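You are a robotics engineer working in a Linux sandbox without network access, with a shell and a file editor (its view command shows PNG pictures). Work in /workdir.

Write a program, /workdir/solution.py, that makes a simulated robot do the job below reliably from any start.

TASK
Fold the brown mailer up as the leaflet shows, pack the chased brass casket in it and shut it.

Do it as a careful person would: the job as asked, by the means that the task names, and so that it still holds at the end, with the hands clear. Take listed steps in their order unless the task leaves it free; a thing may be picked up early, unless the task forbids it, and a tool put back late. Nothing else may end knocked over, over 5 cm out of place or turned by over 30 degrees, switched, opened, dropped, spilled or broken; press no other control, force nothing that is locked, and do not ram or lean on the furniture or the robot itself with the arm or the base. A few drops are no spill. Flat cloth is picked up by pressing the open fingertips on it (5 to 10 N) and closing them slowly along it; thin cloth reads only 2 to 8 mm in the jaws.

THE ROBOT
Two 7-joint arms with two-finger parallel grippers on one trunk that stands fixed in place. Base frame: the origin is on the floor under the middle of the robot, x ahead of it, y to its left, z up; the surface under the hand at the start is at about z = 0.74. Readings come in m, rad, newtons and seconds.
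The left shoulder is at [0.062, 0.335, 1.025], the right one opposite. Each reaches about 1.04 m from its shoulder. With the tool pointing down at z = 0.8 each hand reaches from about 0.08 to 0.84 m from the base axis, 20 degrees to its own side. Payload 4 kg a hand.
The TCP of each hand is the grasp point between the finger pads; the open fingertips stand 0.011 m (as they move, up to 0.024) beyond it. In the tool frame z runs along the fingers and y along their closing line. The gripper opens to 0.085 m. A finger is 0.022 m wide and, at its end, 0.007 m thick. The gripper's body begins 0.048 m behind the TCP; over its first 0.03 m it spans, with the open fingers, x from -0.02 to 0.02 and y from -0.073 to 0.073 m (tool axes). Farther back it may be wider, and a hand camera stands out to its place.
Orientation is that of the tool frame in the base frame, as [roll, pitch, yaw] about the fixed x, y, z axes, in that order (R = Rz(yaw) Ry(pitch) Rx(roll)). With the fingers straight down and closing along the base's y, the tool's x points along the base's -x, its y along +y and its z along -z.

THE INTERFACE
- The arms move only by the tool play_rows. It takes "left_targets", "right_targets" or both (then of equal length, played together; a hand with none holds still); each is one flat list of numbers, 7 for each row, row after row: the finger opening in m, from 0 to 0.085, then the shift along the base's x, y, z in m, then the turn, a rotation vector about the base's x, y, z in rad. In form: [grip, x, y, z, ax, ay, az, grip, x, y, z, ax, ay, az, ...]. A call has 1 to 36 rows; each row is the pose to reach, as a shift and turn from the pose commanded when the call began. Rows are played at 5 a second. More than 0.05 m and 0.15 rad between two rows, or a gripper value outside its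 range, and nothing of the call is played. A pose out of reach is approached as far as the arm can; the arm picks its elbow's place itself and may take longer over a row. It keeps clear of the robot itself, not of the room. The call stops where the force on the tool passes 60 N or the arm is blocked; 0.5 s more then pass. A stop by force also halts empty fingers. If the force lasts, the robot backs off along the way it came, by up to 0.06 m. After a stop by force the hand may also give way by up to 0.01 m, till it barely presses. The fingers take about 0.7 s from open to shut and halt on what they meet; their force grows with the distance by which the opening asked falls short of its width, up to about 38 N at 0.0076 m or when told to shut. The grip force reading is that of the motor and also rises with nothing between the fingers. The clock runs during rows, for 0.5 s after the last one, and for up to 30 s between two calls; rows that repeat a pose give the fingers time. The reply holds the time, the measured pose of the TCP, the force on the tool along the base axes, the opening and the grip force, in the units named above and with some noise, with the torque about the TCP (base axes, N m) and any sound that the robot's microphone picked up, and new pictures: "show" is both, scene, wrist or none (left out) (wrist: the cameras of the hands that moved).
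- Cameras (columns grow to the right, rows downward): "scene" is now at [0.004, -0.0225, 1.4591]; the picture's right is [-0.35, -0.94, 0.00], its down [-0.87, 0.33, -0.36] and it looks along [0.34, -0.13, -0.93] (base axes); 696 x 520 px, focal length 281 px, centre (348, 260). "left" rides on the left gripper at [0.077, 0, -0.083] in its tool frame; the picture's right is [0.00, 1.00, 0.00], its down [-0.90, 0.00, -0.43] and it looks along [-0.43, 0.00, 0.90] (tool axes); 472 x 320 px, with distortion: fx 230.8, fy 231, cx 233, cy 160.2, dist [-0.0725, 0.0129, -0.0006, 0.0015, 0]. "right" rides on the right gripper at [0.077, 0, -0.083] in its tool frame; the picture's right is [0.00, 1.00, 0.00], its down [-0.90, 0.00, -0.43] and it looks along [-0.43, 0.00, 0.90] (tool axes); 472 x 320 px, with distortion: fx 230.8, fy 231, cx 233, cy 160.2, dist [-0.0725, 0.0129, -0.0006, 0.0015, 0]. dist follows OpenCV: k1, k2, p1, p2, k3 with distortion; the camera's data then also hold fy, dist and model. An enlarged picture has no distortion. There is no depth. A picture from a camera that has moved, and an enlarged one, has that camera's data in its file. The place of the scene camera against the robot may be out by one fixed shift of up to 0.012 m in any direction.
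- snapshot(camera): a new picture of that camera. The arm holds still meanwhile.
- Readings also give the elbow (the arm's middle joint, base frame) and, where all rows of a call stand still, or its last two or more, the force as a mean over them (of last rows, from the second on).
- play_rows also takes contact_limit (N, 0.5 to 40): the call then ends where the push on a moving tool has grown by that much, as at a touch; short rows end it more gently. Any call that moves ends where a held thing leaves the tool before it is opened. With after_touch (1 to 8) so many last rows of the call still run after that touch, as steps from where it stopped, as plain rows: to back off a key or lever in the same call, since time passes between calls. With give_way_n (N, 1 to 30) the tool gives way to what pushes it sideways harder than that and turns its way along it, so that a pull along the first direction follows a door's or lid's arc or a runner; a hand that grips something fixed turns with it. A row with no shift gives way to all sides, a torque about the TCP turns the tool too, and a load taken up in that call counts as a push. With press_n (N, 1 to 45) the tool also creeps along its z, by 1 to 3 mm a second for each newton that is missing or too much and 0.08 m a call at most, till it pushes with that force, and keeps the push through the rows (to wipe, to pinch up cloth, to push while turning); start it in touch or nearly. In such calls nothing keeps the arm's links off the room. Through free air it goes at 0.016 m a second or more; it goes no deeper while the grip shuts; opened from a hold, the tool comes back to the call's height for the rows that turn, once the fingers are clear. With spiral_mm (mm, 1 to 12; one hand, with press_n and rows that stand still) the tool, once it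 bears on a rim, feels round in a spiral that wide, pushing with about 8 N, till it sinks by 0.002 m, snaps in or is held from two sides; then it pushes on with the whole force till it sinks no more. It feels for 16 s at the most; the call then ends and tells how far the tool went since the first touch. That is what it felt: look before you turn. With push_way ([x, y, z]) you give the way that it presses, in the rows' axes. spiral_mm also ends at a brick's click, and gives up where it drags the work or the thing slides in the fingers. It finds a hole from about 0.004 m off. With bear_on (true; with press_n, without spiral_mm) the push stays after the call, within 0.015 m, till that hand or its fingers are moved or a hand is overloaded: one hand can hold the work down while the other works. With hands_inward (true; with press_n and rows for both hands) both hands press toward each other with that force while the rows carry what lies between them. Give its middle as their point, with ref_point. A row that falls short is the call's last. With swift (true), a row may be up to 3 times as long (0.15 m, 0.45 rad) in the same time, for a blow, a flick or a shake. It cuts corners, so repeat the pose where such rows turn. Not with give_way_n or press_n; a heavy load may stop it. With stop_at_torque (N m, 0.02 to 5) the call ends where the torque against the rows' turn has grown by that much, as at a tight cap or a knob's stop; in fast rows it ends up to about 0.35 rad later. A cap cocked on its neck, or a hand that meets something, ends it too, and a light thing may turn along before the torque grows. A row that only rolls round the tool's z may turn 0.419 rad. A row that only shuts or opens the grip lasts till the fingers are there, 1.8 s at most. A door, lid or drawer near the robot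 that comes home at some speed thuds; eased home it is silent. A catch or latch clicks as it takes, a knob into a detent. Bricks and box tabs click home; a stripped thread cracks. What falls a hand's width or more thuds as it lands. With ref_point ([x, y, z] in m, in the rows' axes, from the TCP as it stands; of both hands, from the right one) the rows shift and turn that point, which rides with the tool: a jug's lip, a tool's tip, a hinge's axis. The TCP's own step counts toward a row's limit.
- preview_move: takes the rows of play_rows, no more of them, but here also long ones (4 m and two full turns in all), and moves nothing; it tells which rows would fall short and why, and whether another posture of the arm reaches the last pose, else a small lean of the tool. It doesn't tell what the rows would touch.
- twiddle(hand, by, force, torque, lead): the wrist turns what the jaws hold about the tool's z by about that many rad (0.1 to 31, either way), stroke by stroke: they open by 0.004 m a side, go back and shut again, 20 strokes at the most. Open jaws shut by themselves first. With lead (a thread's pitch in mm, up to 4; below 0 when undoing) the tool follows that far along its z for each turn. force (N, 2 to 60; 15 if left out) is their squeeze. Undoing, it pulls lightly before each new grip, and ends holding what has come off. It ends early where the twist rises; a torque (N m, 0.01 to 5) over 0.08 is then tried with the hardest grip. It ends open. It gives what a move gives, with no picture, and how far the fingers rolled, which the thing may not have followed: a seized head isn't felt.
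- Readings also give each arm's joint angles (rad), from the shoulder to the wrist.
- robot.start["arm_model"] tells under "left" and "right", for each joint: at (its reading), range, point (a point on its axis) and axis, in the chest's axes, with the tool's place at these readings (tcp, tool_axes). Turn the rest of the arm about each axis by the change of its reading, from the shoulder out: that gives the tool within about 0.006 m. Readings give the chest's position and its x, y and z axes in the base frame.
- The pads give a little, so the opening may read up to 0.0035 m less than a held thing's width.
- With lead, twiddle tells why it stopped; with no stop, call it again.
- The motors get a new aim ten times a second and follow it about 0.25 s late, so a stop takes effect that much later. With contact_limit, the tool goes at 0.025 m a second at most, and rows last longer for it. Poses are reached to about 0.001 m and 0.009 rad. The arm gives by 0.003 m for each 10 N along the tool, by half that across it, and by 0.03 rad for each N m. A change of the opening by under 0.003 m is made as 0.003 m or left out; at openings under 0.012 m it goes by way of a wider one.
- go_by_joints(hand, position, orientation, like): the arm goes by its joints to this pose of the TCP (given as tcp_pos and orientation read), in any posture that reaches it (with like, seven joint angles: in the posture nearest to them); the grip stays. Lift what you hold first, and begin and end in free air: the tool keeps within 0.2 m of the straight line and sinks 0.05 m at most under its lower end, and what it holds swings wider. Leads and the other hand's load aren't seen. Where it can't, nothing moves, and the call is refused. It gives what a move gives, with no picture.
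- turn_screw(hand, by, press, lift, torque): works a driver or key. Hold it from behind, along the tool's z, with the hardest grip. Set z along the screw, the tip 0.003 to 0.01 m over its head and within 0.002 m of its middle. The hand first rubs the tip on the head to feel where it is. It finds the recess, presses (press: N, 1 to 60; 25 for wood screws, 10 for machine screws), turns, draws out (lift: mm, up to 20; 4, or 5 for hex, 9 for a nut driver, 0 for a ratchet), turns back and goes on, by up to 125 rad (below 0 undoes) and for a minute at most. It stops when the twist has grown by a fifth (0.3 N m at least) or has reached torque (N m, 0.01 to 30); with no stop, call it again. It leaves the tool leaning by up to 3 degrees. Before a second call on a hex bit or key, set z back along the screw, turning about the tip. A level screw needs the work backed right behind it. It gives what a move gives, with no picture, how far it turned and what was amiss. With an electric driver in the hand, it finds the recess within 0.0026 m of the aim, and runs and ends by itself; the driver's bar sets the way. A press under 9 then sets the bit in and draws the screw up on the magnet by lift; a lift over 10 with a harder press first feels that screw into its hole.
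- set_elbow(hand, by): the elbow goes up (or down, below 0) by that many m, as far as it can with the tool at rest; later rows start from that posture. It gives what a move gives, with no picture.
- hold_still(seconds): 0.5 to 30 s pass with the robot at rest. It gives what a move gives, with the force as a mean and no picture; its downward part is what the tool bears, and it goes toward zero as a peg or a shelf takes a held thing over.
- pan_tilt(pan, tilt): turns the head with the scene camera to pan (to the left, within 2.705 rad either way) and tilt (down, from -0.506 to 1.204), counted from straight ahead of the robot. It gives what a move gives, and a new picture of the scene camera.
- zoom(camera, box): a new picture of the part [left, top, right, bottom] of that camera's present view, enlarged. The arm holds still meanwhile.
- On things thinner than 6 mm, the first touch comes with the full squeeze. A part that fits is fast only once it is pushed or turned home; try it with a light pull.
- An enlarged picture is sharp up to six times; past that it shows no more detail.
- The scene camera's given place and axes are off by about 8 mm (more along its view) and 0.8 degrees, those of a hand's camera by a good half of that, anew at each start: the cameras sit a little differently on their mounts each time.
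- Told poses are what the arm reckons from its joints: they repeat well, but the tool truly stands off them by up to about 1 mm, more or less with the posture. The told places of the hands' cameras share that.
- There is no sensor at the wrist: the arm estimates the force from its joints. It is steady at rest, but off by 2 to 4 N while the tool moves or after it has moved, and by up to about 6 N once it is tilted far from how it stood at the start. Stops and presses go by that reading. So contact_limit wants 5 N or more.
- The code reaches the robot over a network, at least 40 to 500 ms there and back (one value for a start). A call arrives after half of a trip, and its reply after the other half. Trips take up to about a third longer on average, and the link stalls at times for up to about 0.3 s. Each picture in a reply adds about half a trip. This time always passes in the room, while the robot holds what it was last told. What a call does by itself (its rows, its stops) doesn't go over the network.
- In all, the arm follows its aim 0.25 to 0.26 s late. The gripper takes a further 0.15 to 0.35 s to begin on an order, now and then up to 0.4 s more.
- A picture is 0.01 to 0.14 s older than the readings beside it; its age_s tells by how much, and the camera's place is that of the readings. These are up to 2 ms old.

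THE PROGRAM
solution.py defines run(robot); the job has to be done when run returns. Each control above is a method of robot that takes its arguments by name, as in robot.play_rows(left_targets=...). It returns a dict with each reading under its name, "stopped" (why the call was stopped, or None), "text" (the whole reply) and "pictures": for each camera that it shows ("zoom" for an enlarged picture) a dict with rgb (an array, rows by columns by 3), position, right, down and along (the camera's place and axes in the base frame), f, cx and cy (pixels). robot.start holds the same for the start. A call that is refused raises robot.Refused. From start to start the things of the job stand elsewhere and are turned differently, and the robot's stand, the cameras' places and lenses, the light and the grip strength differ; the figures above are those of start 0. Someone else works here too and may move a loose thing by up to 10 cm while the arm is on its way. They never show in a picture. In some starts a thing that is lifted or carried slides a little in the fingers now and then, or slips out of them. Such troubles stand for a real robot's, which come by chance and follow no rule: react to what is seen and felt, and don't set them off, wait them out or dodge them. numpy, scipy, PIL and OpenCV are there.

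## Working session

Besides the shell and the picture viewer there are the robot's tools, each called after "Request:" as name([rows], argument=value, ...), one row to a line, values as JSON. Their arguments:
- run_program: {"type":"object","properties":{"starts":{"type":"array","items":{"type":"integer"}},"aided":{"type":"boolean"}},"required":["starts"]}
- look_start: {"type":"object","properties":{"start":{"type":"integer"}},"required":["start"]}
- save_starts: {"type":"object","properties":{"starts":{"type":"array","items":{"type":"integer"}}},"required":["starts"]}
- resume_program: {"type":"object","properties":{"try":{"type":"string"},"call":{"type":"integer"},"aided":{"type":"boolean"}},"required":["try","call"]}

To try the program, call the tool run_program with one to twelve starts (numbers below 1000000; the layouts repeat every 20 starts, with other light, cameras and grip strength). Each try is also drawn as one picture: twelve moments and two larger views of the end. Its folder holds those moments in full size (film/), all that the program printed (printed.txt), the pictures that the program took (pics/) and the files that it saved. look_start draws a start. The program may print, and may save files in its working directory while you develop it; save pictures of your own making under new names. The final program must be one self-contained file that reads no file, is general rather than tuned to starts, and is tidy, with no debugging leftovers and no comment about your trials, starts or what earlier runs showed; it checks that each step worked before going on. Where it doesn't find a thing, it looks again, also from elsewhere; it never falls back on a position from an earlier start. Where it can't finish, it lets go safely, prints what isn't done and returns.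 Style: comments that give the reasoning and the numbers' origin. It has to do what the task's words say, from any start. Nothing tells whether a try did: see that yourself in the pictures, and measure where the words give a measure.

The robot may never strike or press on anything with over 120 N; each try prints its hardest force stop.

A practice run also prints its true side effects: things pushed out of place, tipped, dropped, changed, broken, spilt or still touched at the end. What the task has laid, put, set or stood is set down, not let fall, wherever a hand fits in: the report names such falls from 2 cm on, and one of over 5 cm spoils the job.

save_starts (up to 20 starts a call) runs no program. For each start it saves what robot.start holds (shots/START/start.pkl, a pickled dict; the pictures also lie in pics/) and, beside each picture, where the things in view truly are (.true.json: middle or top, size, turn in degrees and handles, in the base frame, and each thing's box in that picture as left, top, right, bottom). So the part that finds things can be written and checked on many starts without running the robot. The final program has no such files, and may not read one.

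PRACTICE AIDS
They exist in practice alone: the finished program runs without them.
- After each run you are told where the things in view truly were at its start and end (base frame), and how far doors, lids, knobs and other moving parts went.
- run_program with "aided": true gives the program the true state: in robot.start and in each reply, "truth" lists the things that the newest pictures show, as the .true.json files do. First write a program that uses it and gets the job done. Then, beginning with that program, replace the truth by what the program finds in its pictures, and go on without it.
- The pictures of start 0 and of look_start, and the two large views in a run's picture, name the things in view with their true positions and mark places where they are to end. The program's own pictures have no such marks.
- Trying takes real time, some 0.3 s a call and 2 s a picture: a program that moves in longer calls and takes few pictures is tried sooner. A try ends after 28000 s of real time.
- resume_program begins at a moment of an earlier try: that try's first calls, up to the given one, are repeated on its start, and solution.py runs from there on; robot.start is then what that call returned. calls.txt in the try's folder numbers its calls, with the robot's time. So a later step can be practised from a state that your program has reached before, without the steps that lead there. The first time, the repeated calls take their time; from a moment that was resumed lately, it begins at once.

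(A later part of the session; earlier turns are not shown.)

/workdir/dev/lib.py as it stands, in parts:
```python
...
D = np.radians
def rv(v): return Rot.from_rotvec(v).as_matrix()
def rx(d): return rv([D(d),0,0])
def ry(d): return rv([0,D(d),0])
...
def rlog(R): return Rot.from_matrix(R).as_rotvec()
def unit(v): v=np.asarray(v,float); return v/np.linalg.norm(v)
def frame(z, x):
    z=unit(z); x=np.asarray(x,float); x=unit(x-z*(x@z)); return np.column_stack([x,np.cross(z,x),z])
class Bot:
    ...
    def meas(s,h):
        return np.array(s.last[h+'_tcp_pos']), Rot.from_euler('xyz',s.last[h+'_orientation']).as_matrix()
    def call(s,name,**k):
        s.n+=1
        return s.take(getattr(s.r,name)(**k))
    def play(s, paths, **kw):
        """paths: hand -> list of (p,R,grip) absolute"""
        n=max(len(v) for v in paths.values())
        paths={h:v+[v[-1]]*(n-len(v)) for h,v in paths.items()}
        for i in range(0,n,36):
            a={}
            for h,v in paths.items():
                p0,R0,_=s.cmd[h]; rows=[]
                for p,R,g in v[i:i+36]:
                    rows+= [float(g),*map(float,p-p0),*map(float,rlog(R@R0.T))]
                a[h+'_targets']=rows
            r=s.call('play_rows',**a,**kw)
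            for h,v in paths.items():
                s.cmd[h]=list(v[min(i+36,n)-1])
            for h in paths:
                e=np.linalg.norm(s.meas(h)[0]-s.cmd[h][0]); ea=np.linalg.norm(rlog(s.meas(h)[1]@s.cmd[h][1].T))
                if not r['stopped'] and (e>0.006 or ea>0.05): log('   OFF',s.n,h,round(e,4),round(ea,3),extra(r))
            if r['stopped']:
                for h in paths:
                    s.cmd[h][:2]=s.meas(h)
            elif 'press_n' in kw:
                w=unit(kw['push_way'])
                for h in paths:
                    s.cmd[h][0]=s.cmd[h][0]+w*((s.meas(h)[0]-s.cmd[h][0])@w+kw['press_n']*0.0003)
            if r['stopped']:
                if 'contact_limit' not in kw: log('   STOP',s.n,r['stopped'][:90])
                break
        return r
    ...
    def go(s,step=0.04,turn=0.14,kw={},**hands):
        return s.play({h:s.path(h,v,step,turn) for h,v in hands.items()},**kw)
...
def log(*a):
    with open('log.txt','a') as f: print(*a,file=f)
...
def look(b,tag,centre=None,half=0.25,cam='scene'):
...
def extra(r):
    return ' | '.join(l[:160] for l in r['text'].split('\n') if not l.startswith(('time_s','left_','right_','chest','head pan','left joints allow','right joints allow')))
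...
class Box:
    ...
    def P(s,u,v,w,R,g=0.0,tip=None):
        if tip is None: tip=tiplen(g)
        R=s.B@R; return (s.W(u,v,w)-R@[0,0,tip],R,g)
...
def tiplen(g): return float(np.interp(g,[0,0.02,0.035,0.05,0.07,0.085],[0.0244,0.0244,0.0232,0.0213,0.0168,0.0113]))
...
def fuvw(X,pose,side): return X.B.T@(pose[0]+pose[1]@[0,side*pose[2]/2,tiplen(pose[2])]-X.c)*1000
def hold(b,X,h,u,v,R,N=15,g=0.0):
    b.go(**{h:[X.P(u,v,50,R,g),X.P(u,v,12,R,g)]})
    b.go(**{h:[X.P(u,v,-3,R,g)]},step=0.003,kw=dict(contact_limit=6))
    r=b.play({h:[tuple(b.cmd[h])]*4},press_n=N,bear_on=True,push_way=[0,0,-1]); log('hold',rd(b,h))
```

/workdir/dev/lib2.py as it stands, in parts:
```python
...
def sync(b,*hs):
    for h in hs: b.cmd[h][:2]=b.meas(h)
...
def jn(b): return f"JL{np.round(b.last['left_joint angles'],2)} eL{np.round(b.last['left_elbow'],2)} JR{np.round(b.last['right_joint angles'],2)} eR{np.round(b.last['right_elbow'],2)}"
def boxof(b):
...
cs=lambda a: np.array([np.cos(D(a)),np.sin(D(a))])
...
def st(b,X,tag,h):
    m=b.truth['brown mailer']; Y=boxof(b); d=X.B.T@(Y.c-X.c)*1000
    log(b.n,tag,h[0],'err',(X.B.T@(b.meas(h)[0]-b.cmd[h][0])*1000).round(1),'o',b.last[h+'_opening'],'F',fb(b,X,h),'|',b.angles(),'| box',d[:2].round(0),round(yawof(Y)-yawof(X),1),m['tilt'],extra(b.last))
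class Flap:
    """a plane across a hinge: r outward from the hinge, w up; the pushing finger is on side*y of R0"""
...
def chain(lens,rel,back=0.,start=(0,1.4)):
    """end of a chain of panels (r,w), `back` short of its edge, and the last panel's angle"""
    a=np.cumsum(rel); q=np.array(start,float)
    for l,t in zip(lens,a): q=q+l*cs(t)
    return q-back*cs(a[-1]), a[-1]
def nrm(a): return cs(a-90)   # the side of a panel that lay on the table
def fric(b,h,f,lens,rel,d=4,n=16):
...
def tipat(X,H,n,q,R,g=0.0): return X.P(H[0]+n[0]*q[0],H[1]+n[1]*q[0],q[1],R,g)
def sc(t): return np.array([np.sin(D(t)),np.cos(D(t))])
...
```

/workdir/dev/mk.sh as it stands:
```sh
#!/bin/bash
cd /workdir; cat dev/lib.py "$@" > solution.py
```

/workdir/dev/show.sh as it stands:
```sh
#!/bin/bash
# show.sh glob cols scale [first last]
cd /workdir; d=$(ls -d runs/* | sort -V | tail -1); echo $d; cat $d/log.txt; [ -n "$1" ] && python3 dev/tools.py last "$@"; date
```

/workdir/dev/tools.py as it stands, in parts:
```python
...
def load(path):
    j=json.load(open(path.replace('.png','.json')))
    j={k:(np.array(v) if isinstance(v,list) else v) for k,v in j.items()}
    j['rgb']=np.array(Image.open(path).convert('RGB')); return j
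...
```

Request:
resume_program(try="021_start0", call=39, aided=true)

```text
start 0: the program ran to its end; ended at 99 s after 14 calls; force stops 0; side effects: mailer is still touched; picture: runs/022_start0/film.png
truly, at the start (base frame, m): brown mailer middle [0.385, -0.175, 0.741], turned -42.0 degrees; chased brass casket middle [0.482, 0.148, 0.756], turned -176.0 degrees; brown mailer inside top [0.387, -0.172, 0.743], turned -42.0 degrees; brown mailer right inner wall middle [0.522, -0.299, 0.741], turned to 0.0 degrees (shut 90.0, open 0.0); brown mailer right wall top middle [0.499, -0.278, 0.741], turned to 0.0 degrees (shut 90.0, open 0.0); brown mailer right outer wall middle [0.475, -0.256, 0.741], turned to -0.0 degrees (shut 90.0, open 0.0); brown mailer right front ear middle [0.415, -0.311, 0.741], turned to -0.0 degrees (shut 90.0, open 0.0); brown mailer right back ear middle [0.523, -0.19, 0.741], turned to 0.0 degrees (shut 90.0, open 0.0); brown mailer right lid wing middle [0.571, -0.122, 0.741], turned to 0.0 degrees (shut 90.0, open 0.0); brown mailer tuck flap middle [0.546, 0.004, 0.741], turned to -0.0 degrees (shut 90.0, open 0.0); brown mailer front wall middle [0.33, -0.236, 0.741], turned to 0.0 degrees (shut 90.0, open 0.0); brown mailer back wall middle [0.44, -0.113, 0.741], turned to -0.0 degrees (shut 90.0, open 0.0); brown mailer left lid wing middle [0.418, 0.016, 0.741], turned to 0.0 degrees (shut 90.0, open 0.0); brown mailer lid middle [0.494, -0.053, 0.741], turned to -0.0 degrees (shut 90.0, open 0.0); leaflet middle [0.798, -0.084, 0.873], turned -101.0 degrees; brown mailer left back ear middle [0.355, -0.038, 0.741], turned to 0.0 degrees (shut 90.0, open 0.0)
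truly, at the end (base frame, m): brown mailer middle [0.347, -0.132, 0.741], turned -89.0 degrees; chased brass casket middle [0.482, 0.148, 0.756], turned -176.0 degrees; brown mailer inside top [0.351, -0.132, 0.743], turned -89.0 degrees; brown mailer front wall middle [0.264, -0.133, 0.742], turned to 0.0 degrees (shut 90.0, open 0.0); brown mailer back wall middle [0.422, -0.13, 0.761], turned to 43.3 degrees (shut 90.0, open 0.0); brown mailer tuck flap middle [0.463, -0.13, 0.909], turned to -1.3 degrees (shut 90.0, open 0.0); brown mailer right front ear middle [0.267, -0.247, 0.742], turned to 0.0 degrees (shut 90.0, open 0.0); brown mailer right outer wall middle [0.349, -0.254, 0.742], turned to 0.0 degrees (shut 90.0, open 0.0); brown mailer left front ear middle [0.264, -0.019, 0.742], turned to 0.0 degrees (shut 90.0, open 0.0); brown mailer left outer wall middle [0.345, -0.01, 0.742], turned to 0.0 degrees (shut 90.0, open 0.0); brown mailer lid middle [0.45, -0.13, 0.832], turned to 37.6 degrees (shut 90.0, open 0.0); brown mailer right back ear middle [0.422, -0.244, 0.76], turned to 0.0 degrees (shut 90.0, open 0.0); brown mailer left back ear middle [0.419, -0.017, 0.76], turned to 0.0 degrees (shut 90.0, open 0.0); brown mailer right wall top middle [0.349, -0.285, 0.742], turned to 0.1 degrees (shut 90.0, open 0.0); brown mailer left wall top middle [0.344, 0.022, 0.742], turned to 0.1 degrees (shut 90.0, open 0.0); brown mailer right lid wing middle [0.452, -0.233, 0.833], turned to 0.0 degrees (shut 90.0, open 0.0)
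truly, parts that move: brown mailer right inner wall turns from 90 (shut) to 0 (open) degrees: 0 at the start, 0 to 0 on the way, 0 at the end; brown mailer right wall top turns from 90 (shut) to 0 (open) degrees: 0 at the start, 0 to 0.1 on the way, 0.1 at the end; brown mailer right outer wall turns from 90 (shut) to 0 (open) degrees: -0 at the start, -0 to -0 on the way, 0 at the end; brown mailer right front ear turns from 90 (shut) to 0 (open) degrees: -0 at the start, -0 to -0 on the way, 0 at the end; brown mailer right back ear turns from 90 (shut) to 0 (open) degrees: 0 at the start, 0 to 0 on the way, 0 at the end; brown mailer right lid wing turns from 90 (shut) to 0 (open) degrees: 0 at the start, 0 to 0 on the way, 0 at the end; brown mailer tuck flap turns from 90 (shut) to 0 (open) degrees: -0 at the start, -7.3 to 6.4 on the way, -1.3 at the end; brown mailer front wall turns from 90 (shut) to 0 (open) degrees: 0 at the start, 0 to 0 on the way, 0 at the end
```

```bash
cd /workdir; dev/show.sh '*zoom' 3 0.7 -3
```

```text
runs/022_start0
2 begin BW=84 L=27 TF=2 [0.346, -0.131, 0.741] -89.0 0
3 out r err [-0.2  0.   0.1] o 0.0504 F [-0.6 -2.5  0.8] | BW=40 L=13 TF=1 | box [0. 0.] -0.0 0 
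   OFF 4 right 0.0237 0.064 right hand out of reach, approached as far as the arm can: row 13 (row 13: joint 6 at its end (1 is at the shoulder); short by 0.024 m and 0.052 rad)
4 round r err [  0.4 -14.1  19. ] o 0.0 F [-0.  -1.7  0.3] | BW=40 L=13 TF=1 | box [0. 0.] 0.0 0 right hand out of reach, approached as far as the arm can: row 13 (row 13: joint 6 at its end (1 is at the shoulder); short by 0.024 m and 0.052 rad)
   OFF 5 right 0.1278 0.256 right hand out of reach, approached as far as the arm can: row 1 (row 1: joint 6 at its end (1 is at the shoulder); short by 0.009 m and 0.035 rad)
5 behind r err [  0.8  71.5 105.9] o 0.0 F [-1.7 -0.4  1.1] | BW=40 L=13 TF=1 | box [0. 0.] 0.0 0 right hand out of reach, approached as far as the arm can: row 1 (row 1: joint 6 at its end (1 is at the shoulder); short by 0.009 m and 0.035 rad)
6 behind BW=40 L=13 TF=1 [0.347, -0.131, 0.741] -89.0 0
   OFF 7 right 0.1304 0.258 
7 70 r err [  1.2  73.  108. ] o 0.0 F [-0.4  2.   3.2] | BW=47 L=18 TF=-3 | box [1. 0.] -0.1 0 
   OFF 8 right 0.1335 0.262 
8 100 r err [  1.   74.3 110.9] o 0.0 F [0.5 5.9 8.2] | BW=50 L=24 TF=-7 | box [1. 0.] -0.1 0 
   OFF 9 right 0.129 0.26 
9 130 r err [  1.6  71.9 107.1] o 0.0 F [-0.3  1.7  5.6] | BW=48 L=38 TF=-1 | box [1. 0.] -0.1 0 
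   OFF 10 right 0.1307 0.258 
10 158 r err [  1.6  72.6 108.6] o 0.0 F [1.  1.1 7.3] | BW=33 L=66 TF=-1 | box [1. 0.] -0.1 0 
11 over BW=32 L=68 TF=-1 [0.347, -0.131, 0.741] -89.0 0
12 held r err [  1.5  71.5 107.7] o 0.0 F [0.8 0.6 6.1] | BW=32 L=68 TF=-1 | box [1. 0.] -0.1 0 
   OFF 13 right 0.1285 0.291 
13 free r err [  2.3  70.7 107.3] o 0.0 F [-0.4 -2.3  1.5] | BW=43 L=38 TF=-1 | box [1. 0.] -0.0 0 
14 free BW=43 L=38 TF=-1 [0.347, -0.132, 0.741] -89.0 0
/workdir/runs/022_start0 3
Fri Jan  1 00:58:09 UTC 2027
```

```bash
cd /workdir; python3 - <<'E'
s=open('dev/lib.py').read()
s=s.replace("""            for h in paths:
                e=np""","""            if 'out of reach' in r['text']:
                log('   SHORT',s.n,extra(r)); raise RuntimeError('short')
            for h in paths:
                e=np""").replace("(e>0.006 or ea>0.05)","(e>0.011 or ea>0.05)")
open('dev/lib.py','w').write(s)
E
cat > dev/e14.py <<'E'
def run(robot):
    b=Bot(robot); b.cmd['right'][2]=0.05; X=Box([0.3464,-0.1308],-89.05); look(b,'begin',centre=[0.4,-0.13,0.74]); h='right'
    at=lambda v,w,t: X.P(0,v,w,rx(-t)@U,0)
    f=Flap(X,(0,54),(0,1),U)
    b.go(right=[f.at(*(190*cs(80)),20),f.at(*(232*cs(68)),10)],step=0.02); st(b,X,'out',h)
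    b.go(right=[at(245,190,5),at(250,45,15)]); st(b,X,'round',h); log(jn(b))
    b.go(right=[at(180,35,25),at(130,35,25)],step=0.015); st(b,X,'behind',h); log(jn(b))
    look(b,'behind',half=0.3)
    def wall(a,r=42,off=5): return at(*(np.array([54,1.4])+r*cs(a)+off*nrm(a)),25)
    b.go(right=[wall(55),wall(70)],step=0.008); st(b,X,'70',h)
    for a0,a1 in ((70,100),(100,130),(130,158)):
        b.go(right=[wall(a) for a in np.linspace(a0,a1,5)[1:]],step=0.008); st(b,X,str(a1),h)
    look(b,'over',half=0.3)
    b.call('hold_still',seconds=5); st(b,X,'held',h); log(jn(b))
    b.go(right=[wall(a) for a in np.linspace(158,65,8)[1:]]+[at(200,40,25)],step=0.012); st(b,X,'free',h)
    look(b,'free',half=0.3)
E
dev/mk.sh dev/lib2.py dev/e14.py
```

```text
(no output)
```

Request:
resume_program(try="021_start0", call=39, aided=true)

```text
start 0: the program ran to its end; ended at 97 s after 14 calls; force stops 0; side effects: mailer is still touched; picture: runs/023_start0/film.png
truly, at the start (base frame, m): brown mailer middle [0.385, -0.175, 0.741], turned -42.0 degrees; chased brass casket middle [0.482, 0.148, 0.756], turned -176.0 degrees; brown mailer inside top [0.387, -0.172, 0.743], turned -42.0 degrees; brown mailer right inner wall middle [0.522, -0.299, 0.741], turned to 0.0 degrees (shut 90.0, open 0.0); brown mailer right wall top middle [0.499, -0.278, 0.741], turned to 0.0 degrees (shut 90.0, open 0.0); brown mailer right outer wall middle [0.475, -0.256, 0.741], turned to -0.0 degrees (shut 90.0, open 0.0); brown mailer right front ear middle [0.415, -0.311, 0.741], turned to -0.0 degrees (shut 90.0, open 0.0); brown mailer right back ear middle [0.523, -0.19, 0.741], turned to 0.0 degrees (shut 90.0, open 0.0); brown mailer right lid wing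 middle [0.571, -0.122, 0.741], turned to 0.0 degrees (shut 90.0, open 0.0); brown mailer tuck flap middle [0.546, 0.004, 0.741], turned to -0.0 degrees (shut 90.0, open 0.0); brown mailer front wall middle [0.33, -0.236, 0.741], turned to 0.0 degrees (shut 90.0, open 0.0); brown mailer back wall middle [0.44, -0.113, 0.741], turned to -0.0 degrees (shut 90.0, open 0.0); brown mailer left lid wing middle [0.418, 0.016, 0.741], turned to 0.0 degrees (shut 90.0, open 0.0); brown mailer lid middle [0.494, -0.053, 0.741], turned to -0.0 degrees (shut 90.0, open 0.0); leaflet middle [0.798, -0.084, 0.873], turned -101.0 degrees; brown mailer left back ear middle [0.355, -0.038, 0.741], turned to 0.0 degrees (shut 90.0, open 0.0)
truly, at the end (base frame, m): brown mailer middle [0.347, -0.132, 0.741], turned -89.0 degrees; chased brass casket middle [0.482, 0.148, 0.756], turned -176.0 degrees; brown mailer inside top [0.351, -0.131, 0.743], turned -89.0 degrees; brown mailer front wall middle [0.264, -0.133, 0.742], turned to 0.0 degrees (shut 90.0, open 0.0); brown mailer back wall middle [0.406, -0.131, 0.77], turned to 78.2 degrees (shut 90.0, open 0.0); brown mailer right front ear middle [0.267, -0.246, 0.742], turned to 0.0 degrees (shut 90.0, open 0.0); brown mailer right outer wall middle [0.349, -0.254, 0.742], turned to 0.0 degrees (shut 90.0, open 0.0); brown mailer left front ear middle [0.264, -0.019, 0.742], turned to 0.0 degrees (shut 90.0, open 0.0); brown mailer lid middle [0.435, -0.13, 0.845], turned to -13.7 degrees (shut 90.0, open 0.0); brown mailer left outer wall middle [0.345, -0.01, 0.741], turned to 0.0 degrees (shut 90.0, open 0.0); brown mailer tuck flap middle [0.468, -0.13, 0.914], turned to 0.0 degrees (shut 90.0, open 0.0); brown mailer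 right back ear middle [0.408, -0.244, 0.768], turned to -1.1 degrees (shut 90.0, open 0.0); brown mailer left back ear middle [0.405, -0.017, 0.768], turned to -1.1 degrees (shut 90.0, open 0.0); brown mailer right wall top middle [0.349, -0.285, 0.742], turned to 0.1 degrees (shut 90.0, open 0.0); brown mailer left wall top middle [0.344, 0.022, 0.742], turned to 0.1 degrees (shut 90.0, open 0.0); brown mailer left lid wing middle [0.433, -0.027, 0.845], turned to 0.0 degrees (shut 90.0, open 0.0)
truly, parts that move: brown mailer right inner wall turns from 90 (shut) to 0 (open) degrees: 0 at the start, 0 to 0 on the way, 0 at the end; brown mailer right wall top turns from 90 (shut) to 0 (open) degrees: 0 at the start, 0 to 0.1 on the way, 0.1 at the end; brown mailer right outer wall turns from 90 (shut) to 0 (open) degrees: -0 at the start, -0 to -0 on the way, 0 at the end; brown mailer right front ear turns from 90 (shut) to 0 (open) degrees: -0 at the start, -0 to -0 on the way, 0 at the end; brown mailer right back ear turns from 90 (shut) to 0 (open) degrees: 0 at the start, -12 to 0 on the way, -1.1 at the end; brown mailer right lid wing turns from 90 (shut) to 0 (open) degrees: 0 at the start, 0 to 0 on the way, 0 at the end; brown mailer tuck flap turns from 90 (shut) to 0 (open) degrees: -0 at the start, -0 to 2.2 on the way, 0 at the end; brown mailer front wall turns from 90 (shut) to 0 (open) degrees: 0 at the start, 0 to 0 on the way, 0 at the end
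```

```bash
cd /workdir; dev/show.sh '*zoom' 3 0.7 -3
```

```text
runs/023_start0
2 begin BW=84 L=27 TF=2 [0.346, -0.131, 0.741] -89.0 0
3 out r err [-0.4  0.3  0.2] o 0.0504 F [-0.  -1.5  0. ] | BW=40 L=13 TF=1 | box [0. 0.] -0.0 0 
4 round r err [-1.7 -0.8 -0.3] o 0.0 F [-0.  -1.4  0.6] | BW=40 L=13 TF=1 | box [0. 0.] 0.0 0 
JL[ 1.2   0.83 -0.17  1.74  0.94  0.7   1.04] eL[0.18 0.04 1.31] JR[ 0.13  1.13 -0.56  0.89  0.4   1.46  1.04] eR[ 0.44 -0.29  1.21]
5 behind r err [-0.8 -0.5  0.3] o 0.0 F [-1.2  0.8  0.1] | BW=59 L=15 TF=1 | box [1. 0.] -0.0 0 
JL[ 1.2   0.83 -0.17  1.74  0.94  0.7   1.04] eL[0.18 0.04 1.31] JR[ 0.07  1.05 -0.59  1.24  0.31  1.37  0.96] eR[ 0.42 -0.31  1.24]
6 behind BW=59 L=15 TF=1 [0.347, -0.131, 0.741] -89.0 0
7 70 r err [-1. -0.  0.] o 0.0 F [-0.9  1.1 -0.2] | BW=79 L=19 TF=1 | box [1. 0.] -0.0 0 
8 100 r err [-0.4  1.2  0.3] o 0.0 F [-0.   3.5 -0.5] | BW=100 L=14 TF=1 | box [1. 0.] -0.1 0 
9 130 r err [-0.3  4.   1.4] o 0.0 F [0.9 7.6 1.6] | BW=121 L=-4 | box [1. 0.] -0.1 0 
10 158 r err [-0.3  7.1  8. ] o 0.0 F [ 3.6  9.9 16.2] | BW=138 LBE=-6 L=-30 RBE=-6 | box [1. 0.] -0.1 0 
11 over BW=139 LBE=-7 L=-31 RBE=-7 [0.347, -0.131, 0.741] -89.0 0
12 held r err [-0.2  6.   6.7] o 0.0 F [ 3.   8.7 14.3] | BW=141 LBE=-12 L=-34 RBE=-12 | box [1. 0.] -0.1 0 
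JL[ 1.2   0.83 -0.16  1.74  0.95  0.7   1.04] eL[0.18 0.04 1.31] JR[ 0.04  0.91 -0.63  1.67  0.3   1.09  0.83] eR[ 0.39 -0.32  1.29]
13 free r err [-0.4  0.1  1. ] o 0.0 F [ 0.5 -1.7  0.7] | BW=78 LBE=-1 L=-14 RBE=-1 | box [1. 0.] -0.0 0 
14 free BW=78 LBE=-1 L=-14 RBE=-1 [0.347, -0.132, 0.741] -89.0 0
/workdir/runs/023_start0 3
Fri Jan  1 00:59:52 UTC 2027
```

```bash
cd /workdir
cat > dev/st.py <<'E'
UL=frame([0,0,-1],[1,0,0])
HAND={1:'right',-1:'left'}
def tip(pose): return pose[0]+pose[1]@[0,0,tiplen(pose[2])]
def reach(b,h,pose,n=2,cap=0.016):
    for k in range(n):
        e=tip(pose)-tip((*b.meas(h),pose[2]))
        if np.linalg.norm(e)<0.0012: break
        off=b.cmd[h][0]-pose[0]+1.25*e
        off*=min(1,cap/np.linalg.norm(off))
        b.go(**{h:[(pose[0]+off,*pose[1:])]},step=0.004)
def unhold(b,h,dz=0.03):
    b.go(**{h:[(b.cmd[h][0]+[0,0,dz],*b.cmd[h][1:])]},step=0.01); sync(b,h)
def edge_up(b,h,f,lens,rel,n=10):
    L=sum(lens); w0=fric(b,h,f,lens,rel,n=n); top=chain(lens,rel)[0][1]
    b.go(**{h:[f.at(L+7,top-5,10),f.at(L+7,10,12),f.at(L+7,w0+1.5,12)]},step=0.012); st(b,f.X,'free',h)
    b.go(**{h:[f.at(L-7,w0+1.5,12)]},step=0.003); st(b,f.X,'touch',h)
def overfold(b,X,h,H,n,R0,a0,a1=158,t=25,r=48):
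    def wall(a):
        q=np.array([0,1.4])+r*cs(a)+(1.4+7*abs(np.sin(D(a+t))))*nrm(a)
        return tipat(X,H,n,q,rv(np.cross([0,0,1],[*n,0])*D(t))@R0)
    b.go(**{h:[wall(a) for a in np.linspace(a0,a1,16)]},step=0.008); st(b,X,'over',h)
    reach(b,h,wall(a1)); st(b,X,'reach',h)
    b.call('hold_still',seconds=5); st(b,X,'held',h)
    b.go(**{h:[wall(a) for a in np.linspace(a1,65,8)[1:]]},step=0.012); st(b,X,'free',h)
def back_wall(b,X):
    hold(b,X,'left',0,-20,rx(25)@V,N=35)
    f=Flap(X,(0,54),(0,1),U); h='right'; lens=(57,104.5,50)
    b.go(right=[f.at(218,100,7)])
    edge_up(b,h,f,lens,(11,20,8))
    pts=[]
    for L in np.linspace(5,55,30):
        q,a=chain(lens,(np.interp(L,[5,20,35,55],[0,12,30,62]),L,np.interp(L,[5,20,55],[0,9,10])))
        t=np.interp(L,[5,20],[12,25]); s=np.interp(L,[15,35],[14,25]); d=np.interp(L,[15,35],[4,0])
        pts.append(f.at(*(q-s*cs(max(a,90-t))+1.4*nrm(a)-[d,0]),t))
    b.go(right=pts+pts[-1:]*5,step=0.015); st(b,X,'push2',h)
    at=lambda v,w,t: X.P(0,v,w,rx(-t)@U,0)
    b.go(right=[f.at(*(190*cs(80)),20),f.at(*(232*cs(68)),10),at(245,190,5),at(250,45,15)],step=0.025)
    b.go(right=[at(180,35,25),at(130,35,25)],step=0.015)
    overfold(b,X,h,(0,54),(0,1),U,55)
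    b.go(right=[at(170,45,25),at(200,150,10),X.P(230,150,200,U),X.P(250,0,200,V)]); unhold(b,'left'); st(b,X,'done',h)
def shove(b,X,d):
    h='left'
    b.go(left=[X.P(0,0,40,V,0),X.P(0,10,30,V,0.08),X.P(0,30,6,V,0.08)])
    b.go(left=[X.P(0,41+d,6,V,0.08)],step=0.008); b.go(left=[X.P(0,10+d,20,V,0.08),X.P(0,d-10,100,V,0.05)]); st(b,X,'shoved',h)
def front_wall(b,X):
    h='left'; f=Flap(X,(-35,-54),(0,-1),UL,0.04)
    b.go(left=[X.P(-100,-110,120,V,0.04),f.at(64,100,7)])
    Rh=rx(-8)@ry(30)@V
    b.go(right=[X.P(120,0,120,Rh),X.P(-15,22,70,Rh)])
    hold(b,X,'right',-15,22,Rh,N=35); log(jn(b))
    edge_up(b,h,f,(57,),(32,),n=6)
    pts=[]
    for a in np.linspace(10,70,16):
        t=np.interp(a,[10,35],[12,25]); s=np.interp(a,[20,50],[10,18])
        pts.append(f.at(*(np.array([-3,1.4])+57*cs(a)+1.4*nrm(a)-s*sc(t)),t))
    b.go(left=pts); st(b,X,'under',h); log(jn(b))
    at=lambda r,w,t: X.P(-55,-54-r,w,rx(t)@UL,0)
    b.go(left=[f.at(35,45,25),f.at(65,60,15),at(75,50,15),at(72,14,20)],step=0.015); st(b,X,'round',h)
    overfold(b,X,h,(-55,-54),(0,-1),UL,25); log(jn(b))
    b.go(left=[at(50,60,15),at(50,120,10),X.P(-200,-100,150,V)]); unhold(b,'right')
def ear(b,X,s,e,a1=158):
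    """s: side, e: +1 back, -1 front"""
    h=HAND[s]; R=rx(10*e)@ry(45*s)@V
    def at(a,r=38,w=24):
        n=np.array([np.sin(D(a)),np.cos(D(a))]); off=1.4+11*abs(n[1])+4*abs(n[0])
        q=np.array([90,55.4])+r*np.array([np.cos(D(a)),-np.sin(D(a))])+off*n
        return X.P(s*q[0],e*q[1],w,R)
    b.go(**{h:[X.P(s*175,e*70,60,R),X.P(s*160,e*78,26,R),X.P(s*130,e*78,24,R)]}); st(b,X,'at ear',h); log(jn(b))
    b.go(**{h:[at(a) for a in np.linspace(0,a1,20)]},step=0.01); st(b,X,'ear',h)
    reach(b,h,at(a1),1); b.call('hold_still',seconds=4); st(b,X,'held',h)
    b.go(**{h:[at(a) for a in np.linspace(a1,70,7)[1:]]+[X.P(s*175,e*20,50,R)]},step=0.015); st(b,X,'free',h)
def ears(b,X,s):
    o=HAND[-s]; Rh=ry(-22*s)@V
    b.go(**{HAND[s]:[X.P(s*200,-20,150,ry(25*s)@V)]})
    b.go(**{o:[X.P(-s*120,-10,140,Rh),X.P(0,0,90,Rh)]})
    hold(b,X,o,0,0,Rh,N=35)
    ear(b,X,s,1); ear(b,X,s,-1)
    b.go(**{HAND[s]:[X.P(s*200,-20,150,ry(25*s)@V)]}); unhold(b,o); b.go(**{o:[X.P(0,0,120,Rh),X.P(-s*200,-20,150,Rh)]})
E
cat > dev/r.py <<'E'
def run(robot):
    b=Bot(robot); look(b,'begin',centre=[0.4,-0.13,0.74]); X=boxof(b)
    back_wall(b,X); X=boxof(b)
    shove(b,X,90); look(b,'shoved'); X=boxof(b); log('CALL',b.n)
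    front_wall(b,X); look(b,'front'); X=boxof(b); log('CALL',b.n)
    ears(b,X,1); look(b,'ears'); X=boxof(b); log('CALL',b.n)
    ears(b,X,-1); look(b,'ears'); X=boxof(b); log('CALL',b.n)
E
dev/mk.sh dev/lib2.py dev/st.py dev/r.py; python3 - <<'E'
import pickle
s=pickle.load(open('/workdir/shots/0/start.pkl','rb'))
m=s['arm_model']
for h in m:
    print(h, m[h] if not isinstance(m[h],dict) else {k:v for k,v in m[h].items()})
    break
E
```

```text
left {'at': [0.28379, 0.61645, -0.43912, 1.01735, 0.24714, 1.55422, 2.48832], 'range': [[-3.05433, 3.05433], [-2.19911, 2.19911], [-3.05433, 3.05433], [0.03491, 2.53073], [-3.05433, 3.05433], [-2.04204, 2.04204], [-3.05433, 3.05433]], 'point': [[0.06, 0.33, -0.1284], [0.0615, 0.3352, 0.0], [0.1801, 0.3072, 0.1717], [0.2931, 0.2683, 0.3449], [0.4548, 0.1366, 0.343], [0.5387, 0.072, 0.3413], [0.5385, 0.0717, 0.1739]], 'axis': [[0.0, 0.0, -1.0], [0.2799, 0.96, 0.0], [0.555, -0.1619, 0.8159], [0.5864, 0.7718, -0.2458], [0.7936, -0.6082, -0.0163], [0.6083, 0.7937, -0.0013], [-0.0006, -0.0011, -1.0]], 'slides': [False, False, False, False, False, False, False], 'tcp': [0.5384, 0.0715, 0.0318], 'tool_axes': [[-1.0, 0.0007, 0.0006], [0.0007, 1.0, -0.0011], [-0.0006, -0.0011, -1.0]]}
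```

Request:
resume_program(try="016_start0", call=18, aided=true)

```text
start 0: the program ran to its end; ended at 248 s after 84 calls; force stops 0; side effects: none; picture: runs/024_start0/film.png
truly, at the start (base frame, m): brown mailer middle [0.385, -0.175, 0.741], turned -42.0 degrees; chased brass casket middle [0.482, 0.148, 0.756], turned -176.0 degrees; brown mailer inside top [0.387, -0.172, 0.743], turned -42.0 degrees; brown mailer right inner wall middle [0.522, -0.299, 0.741], turned to 0.0 degrees (shut 90.0, open 0.0); brown mailer right wall top middle [0.499, -0.278, 0.741], turned to 0.0 degrees (shut 90.0, open 0.0); brown mailer right outer wall middle [0.475, -0.256, 0.741], turned to -0.0 degrees (shut 90.0, open 0.0); brown mailer right front ear middle [0.415, -0.311, 0.741], turned to -0.0 degrees (shut 90.0, open 0.0); brown mailer right back ear middle [0.523, -0.19, 0.741], turned to 0.0 degrees (shut 90.0, open 0.0); brown mailer right lid wing middle [0.571, -0.122, 0.741], turned to 0.0 degrees (shut 90.0, open 0.0); brown mailer tuck flap middle [0.546, 0.004, 0.741], turned to -0.0 degrees (shut 90.0, open 0.0); brown mailer front wall middle [0.33, -0.236, 0.741], turned to 0.0 degrees (shut 90.0, open 0.0); brown mailer back wall middle [0.44, -0.113, 0.741], turned to -0.0 degrees (shut 90.0, open 0.0); brown mailer left lid wing middle [0.418, 0.016, 0.741], turned to 0.0 degrees (shut 90.0, open 0.0); brown mailer lid middle [0.494, -0.053, 0.741], turned to -0.0 degrees (shut 90.0, open 0.0); leaflet middle [0.798, -0.084, 0.873], turned -101.0 degrees; brown mailer left back ear middle [0.355, -0.038, 0.741], turned to 0.0 degrees (shut 90.0, open 0.0)
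truly, at the end (base frame, m): brown mailer middle [0.44, -0.128, 0.741], turned -89.0 degrees; chased brass casket middle [0.482, 0.148, 0.756], turned -176.0 degrees; brown mailer inside top [0.444, -0.128, 0.743], turned -89.0 degrees; brown mailer left outer wall middle [0.438, -0.006, 0.742], turned to 0.1 degrees (shut 90.0, open 0.0); brown mailer left front ear middle [0.357, -0.016, 0.742], turned to 0.0 degrees (shut 90.0, open 0.0); brown mailer left wall top middle [0.438, 0.026, 0.742], turned to 0.1 degrees (shut 90.0, open 0.0); brown mailer left back ear middle [0.511, -0.018, 0.766], turned to -38.1 degrees (shut 90.0, open 0.0); brown mailer front wall middle [0.358, -0.129, 0.742], turned to 0.1 degrees (shut 90.0, open 0.0); brown mailer left inner wall middle [0.437, 0.057, 0.742], turned to -0.0 degrees (shut 90.0, open 0.0); brown mailer back wall middle [0.499, -0.127, 0.77], turned to 80.7 degrees (shut 90.0, open 0.0); brown mailer left lid wing middle [0.538, -0.024, 0.836], turned to 0.0 degrees (shut 90.0, open 0.0); brown mailer lid middle [0.54, -0.126, 0.836], turned to -34.2 degrees (shut 90.0, open 0.0); brown mailer right inner wall middle [0.443, -0.313, 0.742], turned to -0.0 degrees (shut 90.0, open 0.0); brown mailer right lid wing middle [0.542, -0.229, 0.836], turned to -0.0 degrees (shut 90.0, open 0.0); brown mailer right wall top middle [0.443, -0.282, 0.742], turned to 0.1 degrees (shut 90.0, open 0.0); brown mailer right outer wall middle [0.442, -0.25, 0.742], turned to 0.0 degrees (shut 90.0, open 0.0)
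truly, parts that move: brown mailer right inner wall turns from 90 (shut) to 0 (open) degrees: 0 at the start, 0 to 0 on the way, -0 at the end; brown mailer right wall top turns from 90 (shut) to 0 (open) degrees: 0 at the start, 0 to 0.1 on the way, 0.1 at the end; brown mailer right outer wall turns from 90 (shut) to 0 (open) degrees: -0 at the start, -0 to -0 on the way, 0 at the end; brown mailer right front ear turns from 90 (shut) to 0 (open) degrees: -0 at the start, -0 to -0 on the way, 0 at the end; brown mailer right back ear turns from 90 (shut) to 0 (open) degrees: 0 at the start, -75.3 to 0 on the way, -40.5 at the end; brown mailer right lid wing turns from 90 (shut) to 0 (open) degrees: 0 at the start, 0 to 0 on the way, -0 at the end; brown mailer tuck flap turns from 90 (shut) to 0 (open) degrees: -0 at the start, -0 to 6.4 on the way, 0.2 at the end; brown mailer front wall turns from 90 (shut) to 0 (open) degrees: 0 at the start, 0 to 0.9 on the way, 0.1 at the end
```

```bash
cd /workdir; dev/show.sh '*zoom' 2 0.9 2
```

```text
runs/024_start0
2 begin  [0.346, -0.13, 0.742] -89.0 0
hold l p[ 0.3163 -0.1311  0.7682] F[-5.8  9.7 35.1] o0.0
9 in w0=0.2 r err [0.6 3.5 1.2] o 0.0512 F [-1.   7.6  1.3] |  | box [ 0. -0.] -0.0 0 
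10 arc r err [0.7 3.2 0.2] o 0.0512 F [-0.2  6.5 -0.1] | BW=5 L=7 TF=3 | box [ 1. -0.] -0.0 0 
11 arc r err [0.6 2.9 0.7] o 0.0512 F [-0.4  5.4  0.3] | BW=11 L=21 TF=6 | box [ 1. -0.] -0.0 0 
12 free r err [ 0.3 -0.3 -1.3] o 0.0504 F [-0.8 -1.3  1.9] | L=3 | box [ 1. -0.] 0.0 0 
13 touch r err [-0.3  4.8  1.5] o 0.0516 F [-1.6  8.3  0.1] | L=4 | box [ 1. -0.] 0.0 0 
14 push2 r err [-0.  -0.5 -1.3] o 0.0504 F [1.1 1.1 1. ] | BW=57 L=62 TF=4 | box [ 1. -0.] 0.1 0 
   OFF 17 right 0.011 0.015 
17 over r err [-0.3  7.2  8.4] o 0.0 F [ 4.  11.  21.8] | BW=144 LBE=-17 L=-39 RBE=-17 | box [ 1. -0.] -0.0 0 
   OFF 18 right 0.0138 0.024 
   OFF 19 right 0.012 0.026 
19 reach r err [-1.6 10.1  6.3] o 0.0 F [-0.6 14.8 14.3] | BW=160 LBE=-74 L=-61 RBE=-74 | box [ 1. -0.] -0.1 0 
20 held r err [-1.5  9.7  6.1] o 0.0 F [-0.5 14.5 14.2] | BW=160 LBE=-75 L=-61 RBE=-75 | box [ 2. -0.] -0.1 0 
21 free r err [-0.5 -1.1 -2. ] o 0.0 F [-0.3 -2.2  1.6] | BW=104 LBE=-42 L=-27 RBE=-42 | box [ 2. -0.] -0.0 0 
23 done r err [-0.5 -0.5 -1.9] o 0.0 F [-0.9  0.4 -0.7] | BW=91 LBE=-42 L=-27 RBE=-42 | box [ 1. -0.] 0.0 0 
26 shoved l err [-0.6 -0.5 -0.1] o 0.0497 F [ 0.3  0.2 -1.1] | BW=80 LBE=-39 L=-30 RBE=-39 | box [-2. 90.] 0.1 0 
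27 shoved BW=80 LBE=-39 L=-30 RBE=-39 [0.436, -0.128, 0.741] -89.0 0
CALL 27
hold r p[ 0.4606 -0.1247  0.7647] F[-8.4 -4.3 35.8] o0.0
JL[ 0.97  0.62 -0.14  1.63  0.26  0.85  0.31] eL[0.2  0.13 1.37] JR[-0.47  1.1  -0.96  1.86  0.52  0.57  2.54] eR[ 0.39 -0.51  1.22]
35 in w0=0.7 l err [ 0.9 -2.9  1.2] o 0.0404 F [ 0.5 -6.4  4.4] | BW=80 LBE=-39 L=-35 RBE=-38 | box [0. 1.] 0.2 0 
36 arc l err [ 0.3  0.1 -0.3] o 0.0396 F [ 0.6 -1.4 -0.4] | BW=80 LBE=-39 L=-35 RBE=-38 | box [0. 1.] 0.2 0 
37 arc l err [0.1 0.2 0.2] o 0.0396 F [ 0.1 -0.7  0. ] | BW=80 LBE=-39 L=-35 RBE=-38 | box [0. 1.] 0.2 0 
38 free l err [ 0.  -0.4 -0.4] o 0.0396 F [-0.4 -0.5  0.9] | BW=80 LBE=-38 L=-35 RBE=-38 | box [-0.  1.] 0.1 0 
39 touch l err [ 0.1 -5.1 -1.5] o 0.0408 F [-1.1 -8.8  0.6] | BW=80 LBE=-38 L=-35 RBE=-38 | box [-0.  1.] 0.1 0 
40 under l err [ 0.3  0.2 -0.6] o 0.0396 F [ 0.3 -1.3 -1.3] | BW=80 LBE=-38 L=-35 RBE=-38 | box [0. 5.] -0.2 0 
JL[ 1.29  0.73  0.21  1.78  0.53  0.52 -0.04] eL[0.14 0.06 1.34] JR[-0.47  1.1  -0.96  1.85  0.53  0.57  2.54] eR[ 0.39 -0.51  1.22]
41 round l err [-0.   0.4 -0.9] o 0.0 F [-0.2 -0.5 -0.4] | BW=80 LBE=-38 L=-35 RBE=-38 | box [-0.  5.] -0.2 0 
42 over l err [ 0.2  0.5 -0.5] o 0.0 F [ 0.1 -0.8  1.6] | BW=80 LBE=-38 L=-35 RBE=-38 | box [-0.  5.] -0.2 0 
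42 reach l err [ 0.2  0.5 -0.5] o 0.0 F [ 0.1 -0.8  1.6] | BW=80 LBE=-38 L=-35 RBE=-38 | box [-0.  5.] -0.2 0 
43 held l err [ 0.3  0.3 -0.4] o 0.0 F [ 0.1 -0.8  1.7] | BW=80 LBE=-38 L=-35 RBE=-38 | box [-0.  5.] -0.2 0 
44 free l err [-0.2  0.3 -0.5] o 0.0 F [-0.7  1.6  0.9] | BW=80 LBE=-38 L=-35 RBE=-38 | box [-0.  5.] -0.1 0 
JL[ 1.38  0.7   0.26  1.9   0.56  0.47 -0.13] eL[0.12 0.06 1.35] JR[-0.47  1.1  -0.96  1.85  0.53  0.57  2.54] eR[ 0.39 -0.51  1.22]
47 front BW=80 LBE=-38 L=-34 RBE=-38 [0.439, -0.128, 0.741] -89.0 0
CALL 47
hold l p[ 0.4402 -0.1185  0.7653] F[-8.2 11.  34.8] o0.0
53 at ear r err [-0.5  0.1  0. ] o 0.0 F [ 0.3 -2.2 -0.1] | BW=81 LBE=-38 L=-34 RBE=-40 | box [1. 1.] 0.1 0 
JL[ 0.41  0.92 -0.51  1.65  0.28  0.38  2.2 ] eL[0.37 0.2  1.28] JR[-1.07  1.55 -1.41  1.81  0.95  0.84  2.78] eR[ 0.25 -0.7   1.04]
54 ear r err [-0.3  0.   0.3] o 0.0 F [-0.3 -3.2 -1. ] | BW=81 LBE=-38 L=-34 RBE=-41 | box [1. 1.] 0.0 0 
55 held r err [-0.3 -0.2  0.4] o 0.0 F [-0.3 -3.2 -1. ] | BW=81 LBE=-38 L=-34 RBE=-41 | box [1. 1.] 0.0 0 
56 free r err [-0.2 -0.6  0.2] o 0.0 F [-1.7 -1.7  0.2] | BW=81 LBE=-38 L=-34 RBE=-41 | box [1. 1.] 0.0 0 
57 at ear r err [-0.1 -0.3  0.3] o 0.0 F [ 0.2 -1.8  1.1] | BW=81 LBE=-38 L=-34 RBE=-41 | box [1. 1.] 0.0 0 
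JL[ 0.41  0.92 -0.51  1.65  0.28  0.38  2.2 ] eL[0.37 0.2  1.28] JR[-1.19  1.48 -1.33  2.04  0.81  0.93  2.6 ] eR[ 0.2  -0.72  1.07]
58 ear r err [-0.3 -0.   0.2] o 0.0 F [-1.1 -1.   0.5] | BW=81 LBE=-38 L=-34 RBE=-41 | box [1. 1.] -0.0 0 
59 held r err [-0.2  0.1  0.2] o 0.0 F [-1.2 -1.   0.5] | BW=81 LBE=-38 L=-34 RBE=-41 | box [1. 1.] 0.0 0 
60 free r err [-0.1  0.4  0.7] o 0.0 F [-2.3 -2.1 -0.1] | BW=81 LBE=-38 L=-34 RBE=-41 | box [1. 1.] 0.0 0 
64 ears LBE=-38 L=-34 RBE=-41 [0.439, -0.128, 0.741] -89.0 0
CALL 64
hold r p[ 0.4402 -0.1374  0.7648] F[-6.  -4.8 35.2] o0.0
   STOP 70 stopped in row 3 (left hand): the arm was blocked; the commanded pose is now the measured 
70 at ear l err [0. 0. 0.] o 0.0 F [-0.1  0.1 -1.9] | BW=81 LBE=-38 L=-34 RBE=-40 | box [-0.  0.] 0.0 0 the left upper arm leant on something, up to 34 N | stops so far: 1 | stopped in row 3 (left hand): the arm was blocked; the commanded pose is now the measured one
JL[-0.32  0.61 -0.91  1.97  0.08  0.52  2.64] eL[0.28 0.41 1.37] JR[-0.48  1.07 -1.08  2.03  1.09  0.57  1.97] eR[ 0.38 -0.51  1.23]
   STOP 71 stopped in row 4 (left hand): the arm was blocked (upper arm on something outside); the co
71 ear l err [0. 0. 0.] o 0.0 F [ 0.3  1.1 -1.8] | BW=81 LBE=-38 L=-34 RBE=-40 | box [-1.  0.] -0.0 0 the left upper arm leant on something, up to 57 N | hardest press of base, trunk or arm so far: 56 N | stops so far: 2 | stopped in row 4 (left hand): the arm was blocked (upper arm on something outside); the commanded pose is now the measured one
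74 held l err [0.2 0.3 0.1] o 0.0 F [ 0.2 -0.3  0.1] | BW=81 LBE=-38 L=-34 RBE=-40 | box [-1.  0.] -0.0 0 hardest press of base, trunk or arm so far: 56 N | stops so far: 2
   STOP 75 stopped in row 7 (left hand): the arm was blocked (upper arm on something outside); the co
75 free l err [0. 0. 0.] o 0.0 F [-0.3  0.3 -0.5] | BW=81 LBE=-38 L=-34 RBE=-40 | box [-0.  1.] -0.0 0 the left upper arm leant on something, up to 68 N | hardest press of base, trunk or arm so far: 68 N | stops so far: 3 | stopped in row 7 (left hand): the arm was blocked (upper arm on something outside); the commanded pose is now the measured one
   STOP 76 stopped in row 2 (left hand): the arm was blocked (upper arm on something outside); the co
76 at ear l err [0. 0. 0.] o 0.0 F [-1.2  0.2 -1.6] | BW=81 LBE=-38 L=-34 RBE=-40 | box [-0.  1.] -0.0 0 the left upper arm leant on something, up to 23 N | hardest press of base, trunk or arm so far: 68 N | stops so far: 4 | stopped in row 2 (left hand): the arm was blocked (upper arm on something outside); the commanded pose is now the measured one
JL[-0.13  1.04 -0.8   2.08  0.35 -0.15  2.62] eL[0.42 0.38 1.24] JR[-0.48  1.07 -1.08  2.03  1.08  0.57  1.97] eR[ 0.38 -0.51  1.23]
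   STOP 77 stopped in row 4 (left hand): the arm was blocked (upper arm on something outside); the co
77 ear l err [0. 0. 0.] o 0.0 F [-0.8  0.3 -0.7] | BW=81 LBE=-38 L=-34 RBE=-40 | box [-0.  1.] -0.0 0 the left upper arm leant on something, up to 68 N | hardest press of base, trunk or arm so far: 75 N | stops so far: 5 | stopped in row 4 (left hand): the arm was blocked (upper arm on something outside); the commanded pose is now the measured one
   STOP 78 stopped in row 4 (left hand): the arm was blocked (upper arm on something outside); the co
79 held l err [-0.1  0.  -0.1] o 0.0 F [-0.5 -0.6 -2.7] | BW=81 LBE=-38 L=-34 RBE=-40 | box [-0.  1.] -0.0 0 hardest press of base, trunk or arm so far: 75 N | stops so far: 6
   STOP 80 stopped in row 2 (left hand): the arm was blocked (upper arm on something outside); the co
80 free l err [0. 0. 0.] o 0.0 F [ 0.2 -1.3 -1.6] | BW=81 LBE=-38 L=-34 RBE=-40 | box [-0.  1.] -0.0 0 the left upper arm leant on something, up to 25 N | hardest press of base, trunk or arm so far: 75 N | stops so far: 7 | stopped in row 2 (left hand): the arm was blocked (upper arm on something outside); the commanded pose is now the measured one
   STOP 81 stopped in row 2 (left hand): the arm was blocked; the commanded pose is now the measured 
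   OFF 82 right 0.0132 0.012 hardest press of base, trunk or arm so far: 75 N | stops so far: 8
84 ears BW=81 LBE=-38 L=-34 [0.44, -0.128, 0.741] -89.0 0
CALL 84
/workdir/runs/024_start0 4
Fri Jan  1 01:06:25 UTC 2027
```

```bash
cd /workdir
cat > dev/kin.py <<'E'
class Arm:
    def __init__(s,start,h):
        m=start['arm_model'][h]; s.q0=np.array(m['at']); s.lim=np.array(m['range']); s.pt=np.array(m['point']); s.ax=np.array([unit(a) for a in m['axis']])
        s.tcp=np.array(m['tcp']); s.R0=Rot.from_matrix(np.array(m['tool_axes']).T).as_matrix(); s.o=np.array(start['chest position']); s.C=np.array(start['chest axes']).T
    def fk(s,q):
        R=s.C.copy(); t=s.o.copy(); P=[]; A=[]
        for p,a,d in zip(s.pt,s.ax,q-s.q0):
            P.append(R@p+t); A.append(R@a); Q=rv(a*d); t=t+R@(p-Q@p); R=R@Q
        return R@s.tcp+t,R@s.R0,np.array(P),np.array(A)
    def jac(s,q):
        p,R,P,A=s.fk(q); return p,R,P,np.vstack([np.cross(A,p-P).T,A.T])
    def follow(s,q,p1,R1,n=30):
        q=np.array(q,float)
        for k in range(n):
            p,R,P,J=s.jac(q); e=np.r_[p1-p,rlog(R1@R.T)]
            q=q+J.T@np.linalg.solve(J@J.T+1e-4*np.eye(6),e/max(1,n-5-k))
        return q
    def solve(s,p1,R1,q,side,out=0.0):
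        """joint angles for a tool pose with the elbow as high as it goes, `out` m outside of that"""
        from scipy.optimize import least_squares
        def res(x):
            p,R,P,A=s.fk(x); w=unit(P[5]-P[1]); lat=unit(np.cross([0,0,1],w))*side
            return np.r_[(p-p1)*100,rlog(R@R1.T)*30,((P[3]-P[1])@lat-out)*3,(x-q)*0.02]
        r=least_squares(res,np.clip(q,s.lim[:,0]+.11,s.lim[:,1]-.11),bounds=(s.lim[:,0]+.1,s.lim[:,1]-.1))
        return r.x,np.linalg.norm(r.fun[:6])
def jump(b,h,pose,out=0.0):
    A=b.arm[h]; q0=np.array(b.last[h+'_joint angles']); side=1 if h=='left' else -1
    q,e=A.solve(pose[0],pose[1],q0,side,out)
    r=b.call('go_by_joints',hand=h,position=pose[0].tolist(),orientation=Rot.from_matrix(pose[1]).as_euler('xyz').tolist(),like=q.tolist())
    b.cmd[h][:2]=pose[:2]
    log('jump',h,round(e,3),q.round(2),np.round(b.last[h+'_joint angles'],2),np.round(b.last[h+'_elbow'],2),(b.meas(h)[0]-pose[0]).round(4),extra(r))
E
python3 - <<'E'
import pickle
s=pickle.load(open('/workdir/shots/0/start.pkl','rb')); print([k for k in s])
E
cat > dev/r.py <<'E'
def run(robot):
    b=Bot(robot); look(b,'begin',centre=[0.43,-0.13,0.74]); X=boxof(b); log(list(robot.start))
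    h='left'; f=Flap(X,(-35,-54),(0,-1),UL,0.04)
    b.go(left=[X.P(-100,-110,120,V,0.04),f.at(64,100,7)])
    Rh=rx(-8)@ry(30)@V
    b.go(right=[X.P(120,0,120,Rh),X.P(-15,22,70,Rh)])
    hold(b,X,'right',-15,22,Rh,N=40)
    L=57
    for d,t,angs in ((4,7,(3,)),(4,7,(6,)),(4,7,(10,20,30)),(7,7,(10,20,30)),(7,3,(10,20,30))):
        X=boxof(b); f.X=X
        b.go(**{h:[f.at(L+7,40,t),f.at(L+7,6,t)]})
        b.go(**{h:[f.at(L+7,-4,t)]},step=0.002,kw=dict(contact_limit=5))
        w0=fuvw(X,b.cmd[h],f.side)[2]
        b.go(**{h:[f.at(L-d,w0,t)]},step=0.002,kw=dict(press_n=4,push_way=[0,0,-1])); st(b,X,f'd={d} t={t} in w0={w0:.1f}',h)
        b.play({h:[f.at(L*np.cos(D(a))-d,w0+L*np.sin(D(a)),t) for a in angs]}); st(b,X,'arc',h)
        if len(angs)==1:
            b.call('hold_still',seconds=2); st(b,X,'wait',h)
        b.go(**{h:[f.at(L+7,fuvw(X,b.cmd[h],f.side)[2],t)]}); st(b,X,'free',h)
        if b.truth['front wall']['now']>5: break
E
dev/mk.sh dev/lib2.py dev/kin.py dev/st.py dev/r.py
```

```text
['stopped', 'text', 'time_s', 'left_tcp_pos', 'left_orientation', 'left_force', 'left_moment', 'left_opening', 'left_grasp_force', 'left_joint angles', 'left_elbow', 'right_tcp_pos', 'right_orientation', 'right_force', 'right_moment', 'right_opening', 'right_grasp_force', 'right_joint angles', 'right_elbow', 'chest position', 'chest axes', 'head pan, tilt', 'pictures', 'arm_model']
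```

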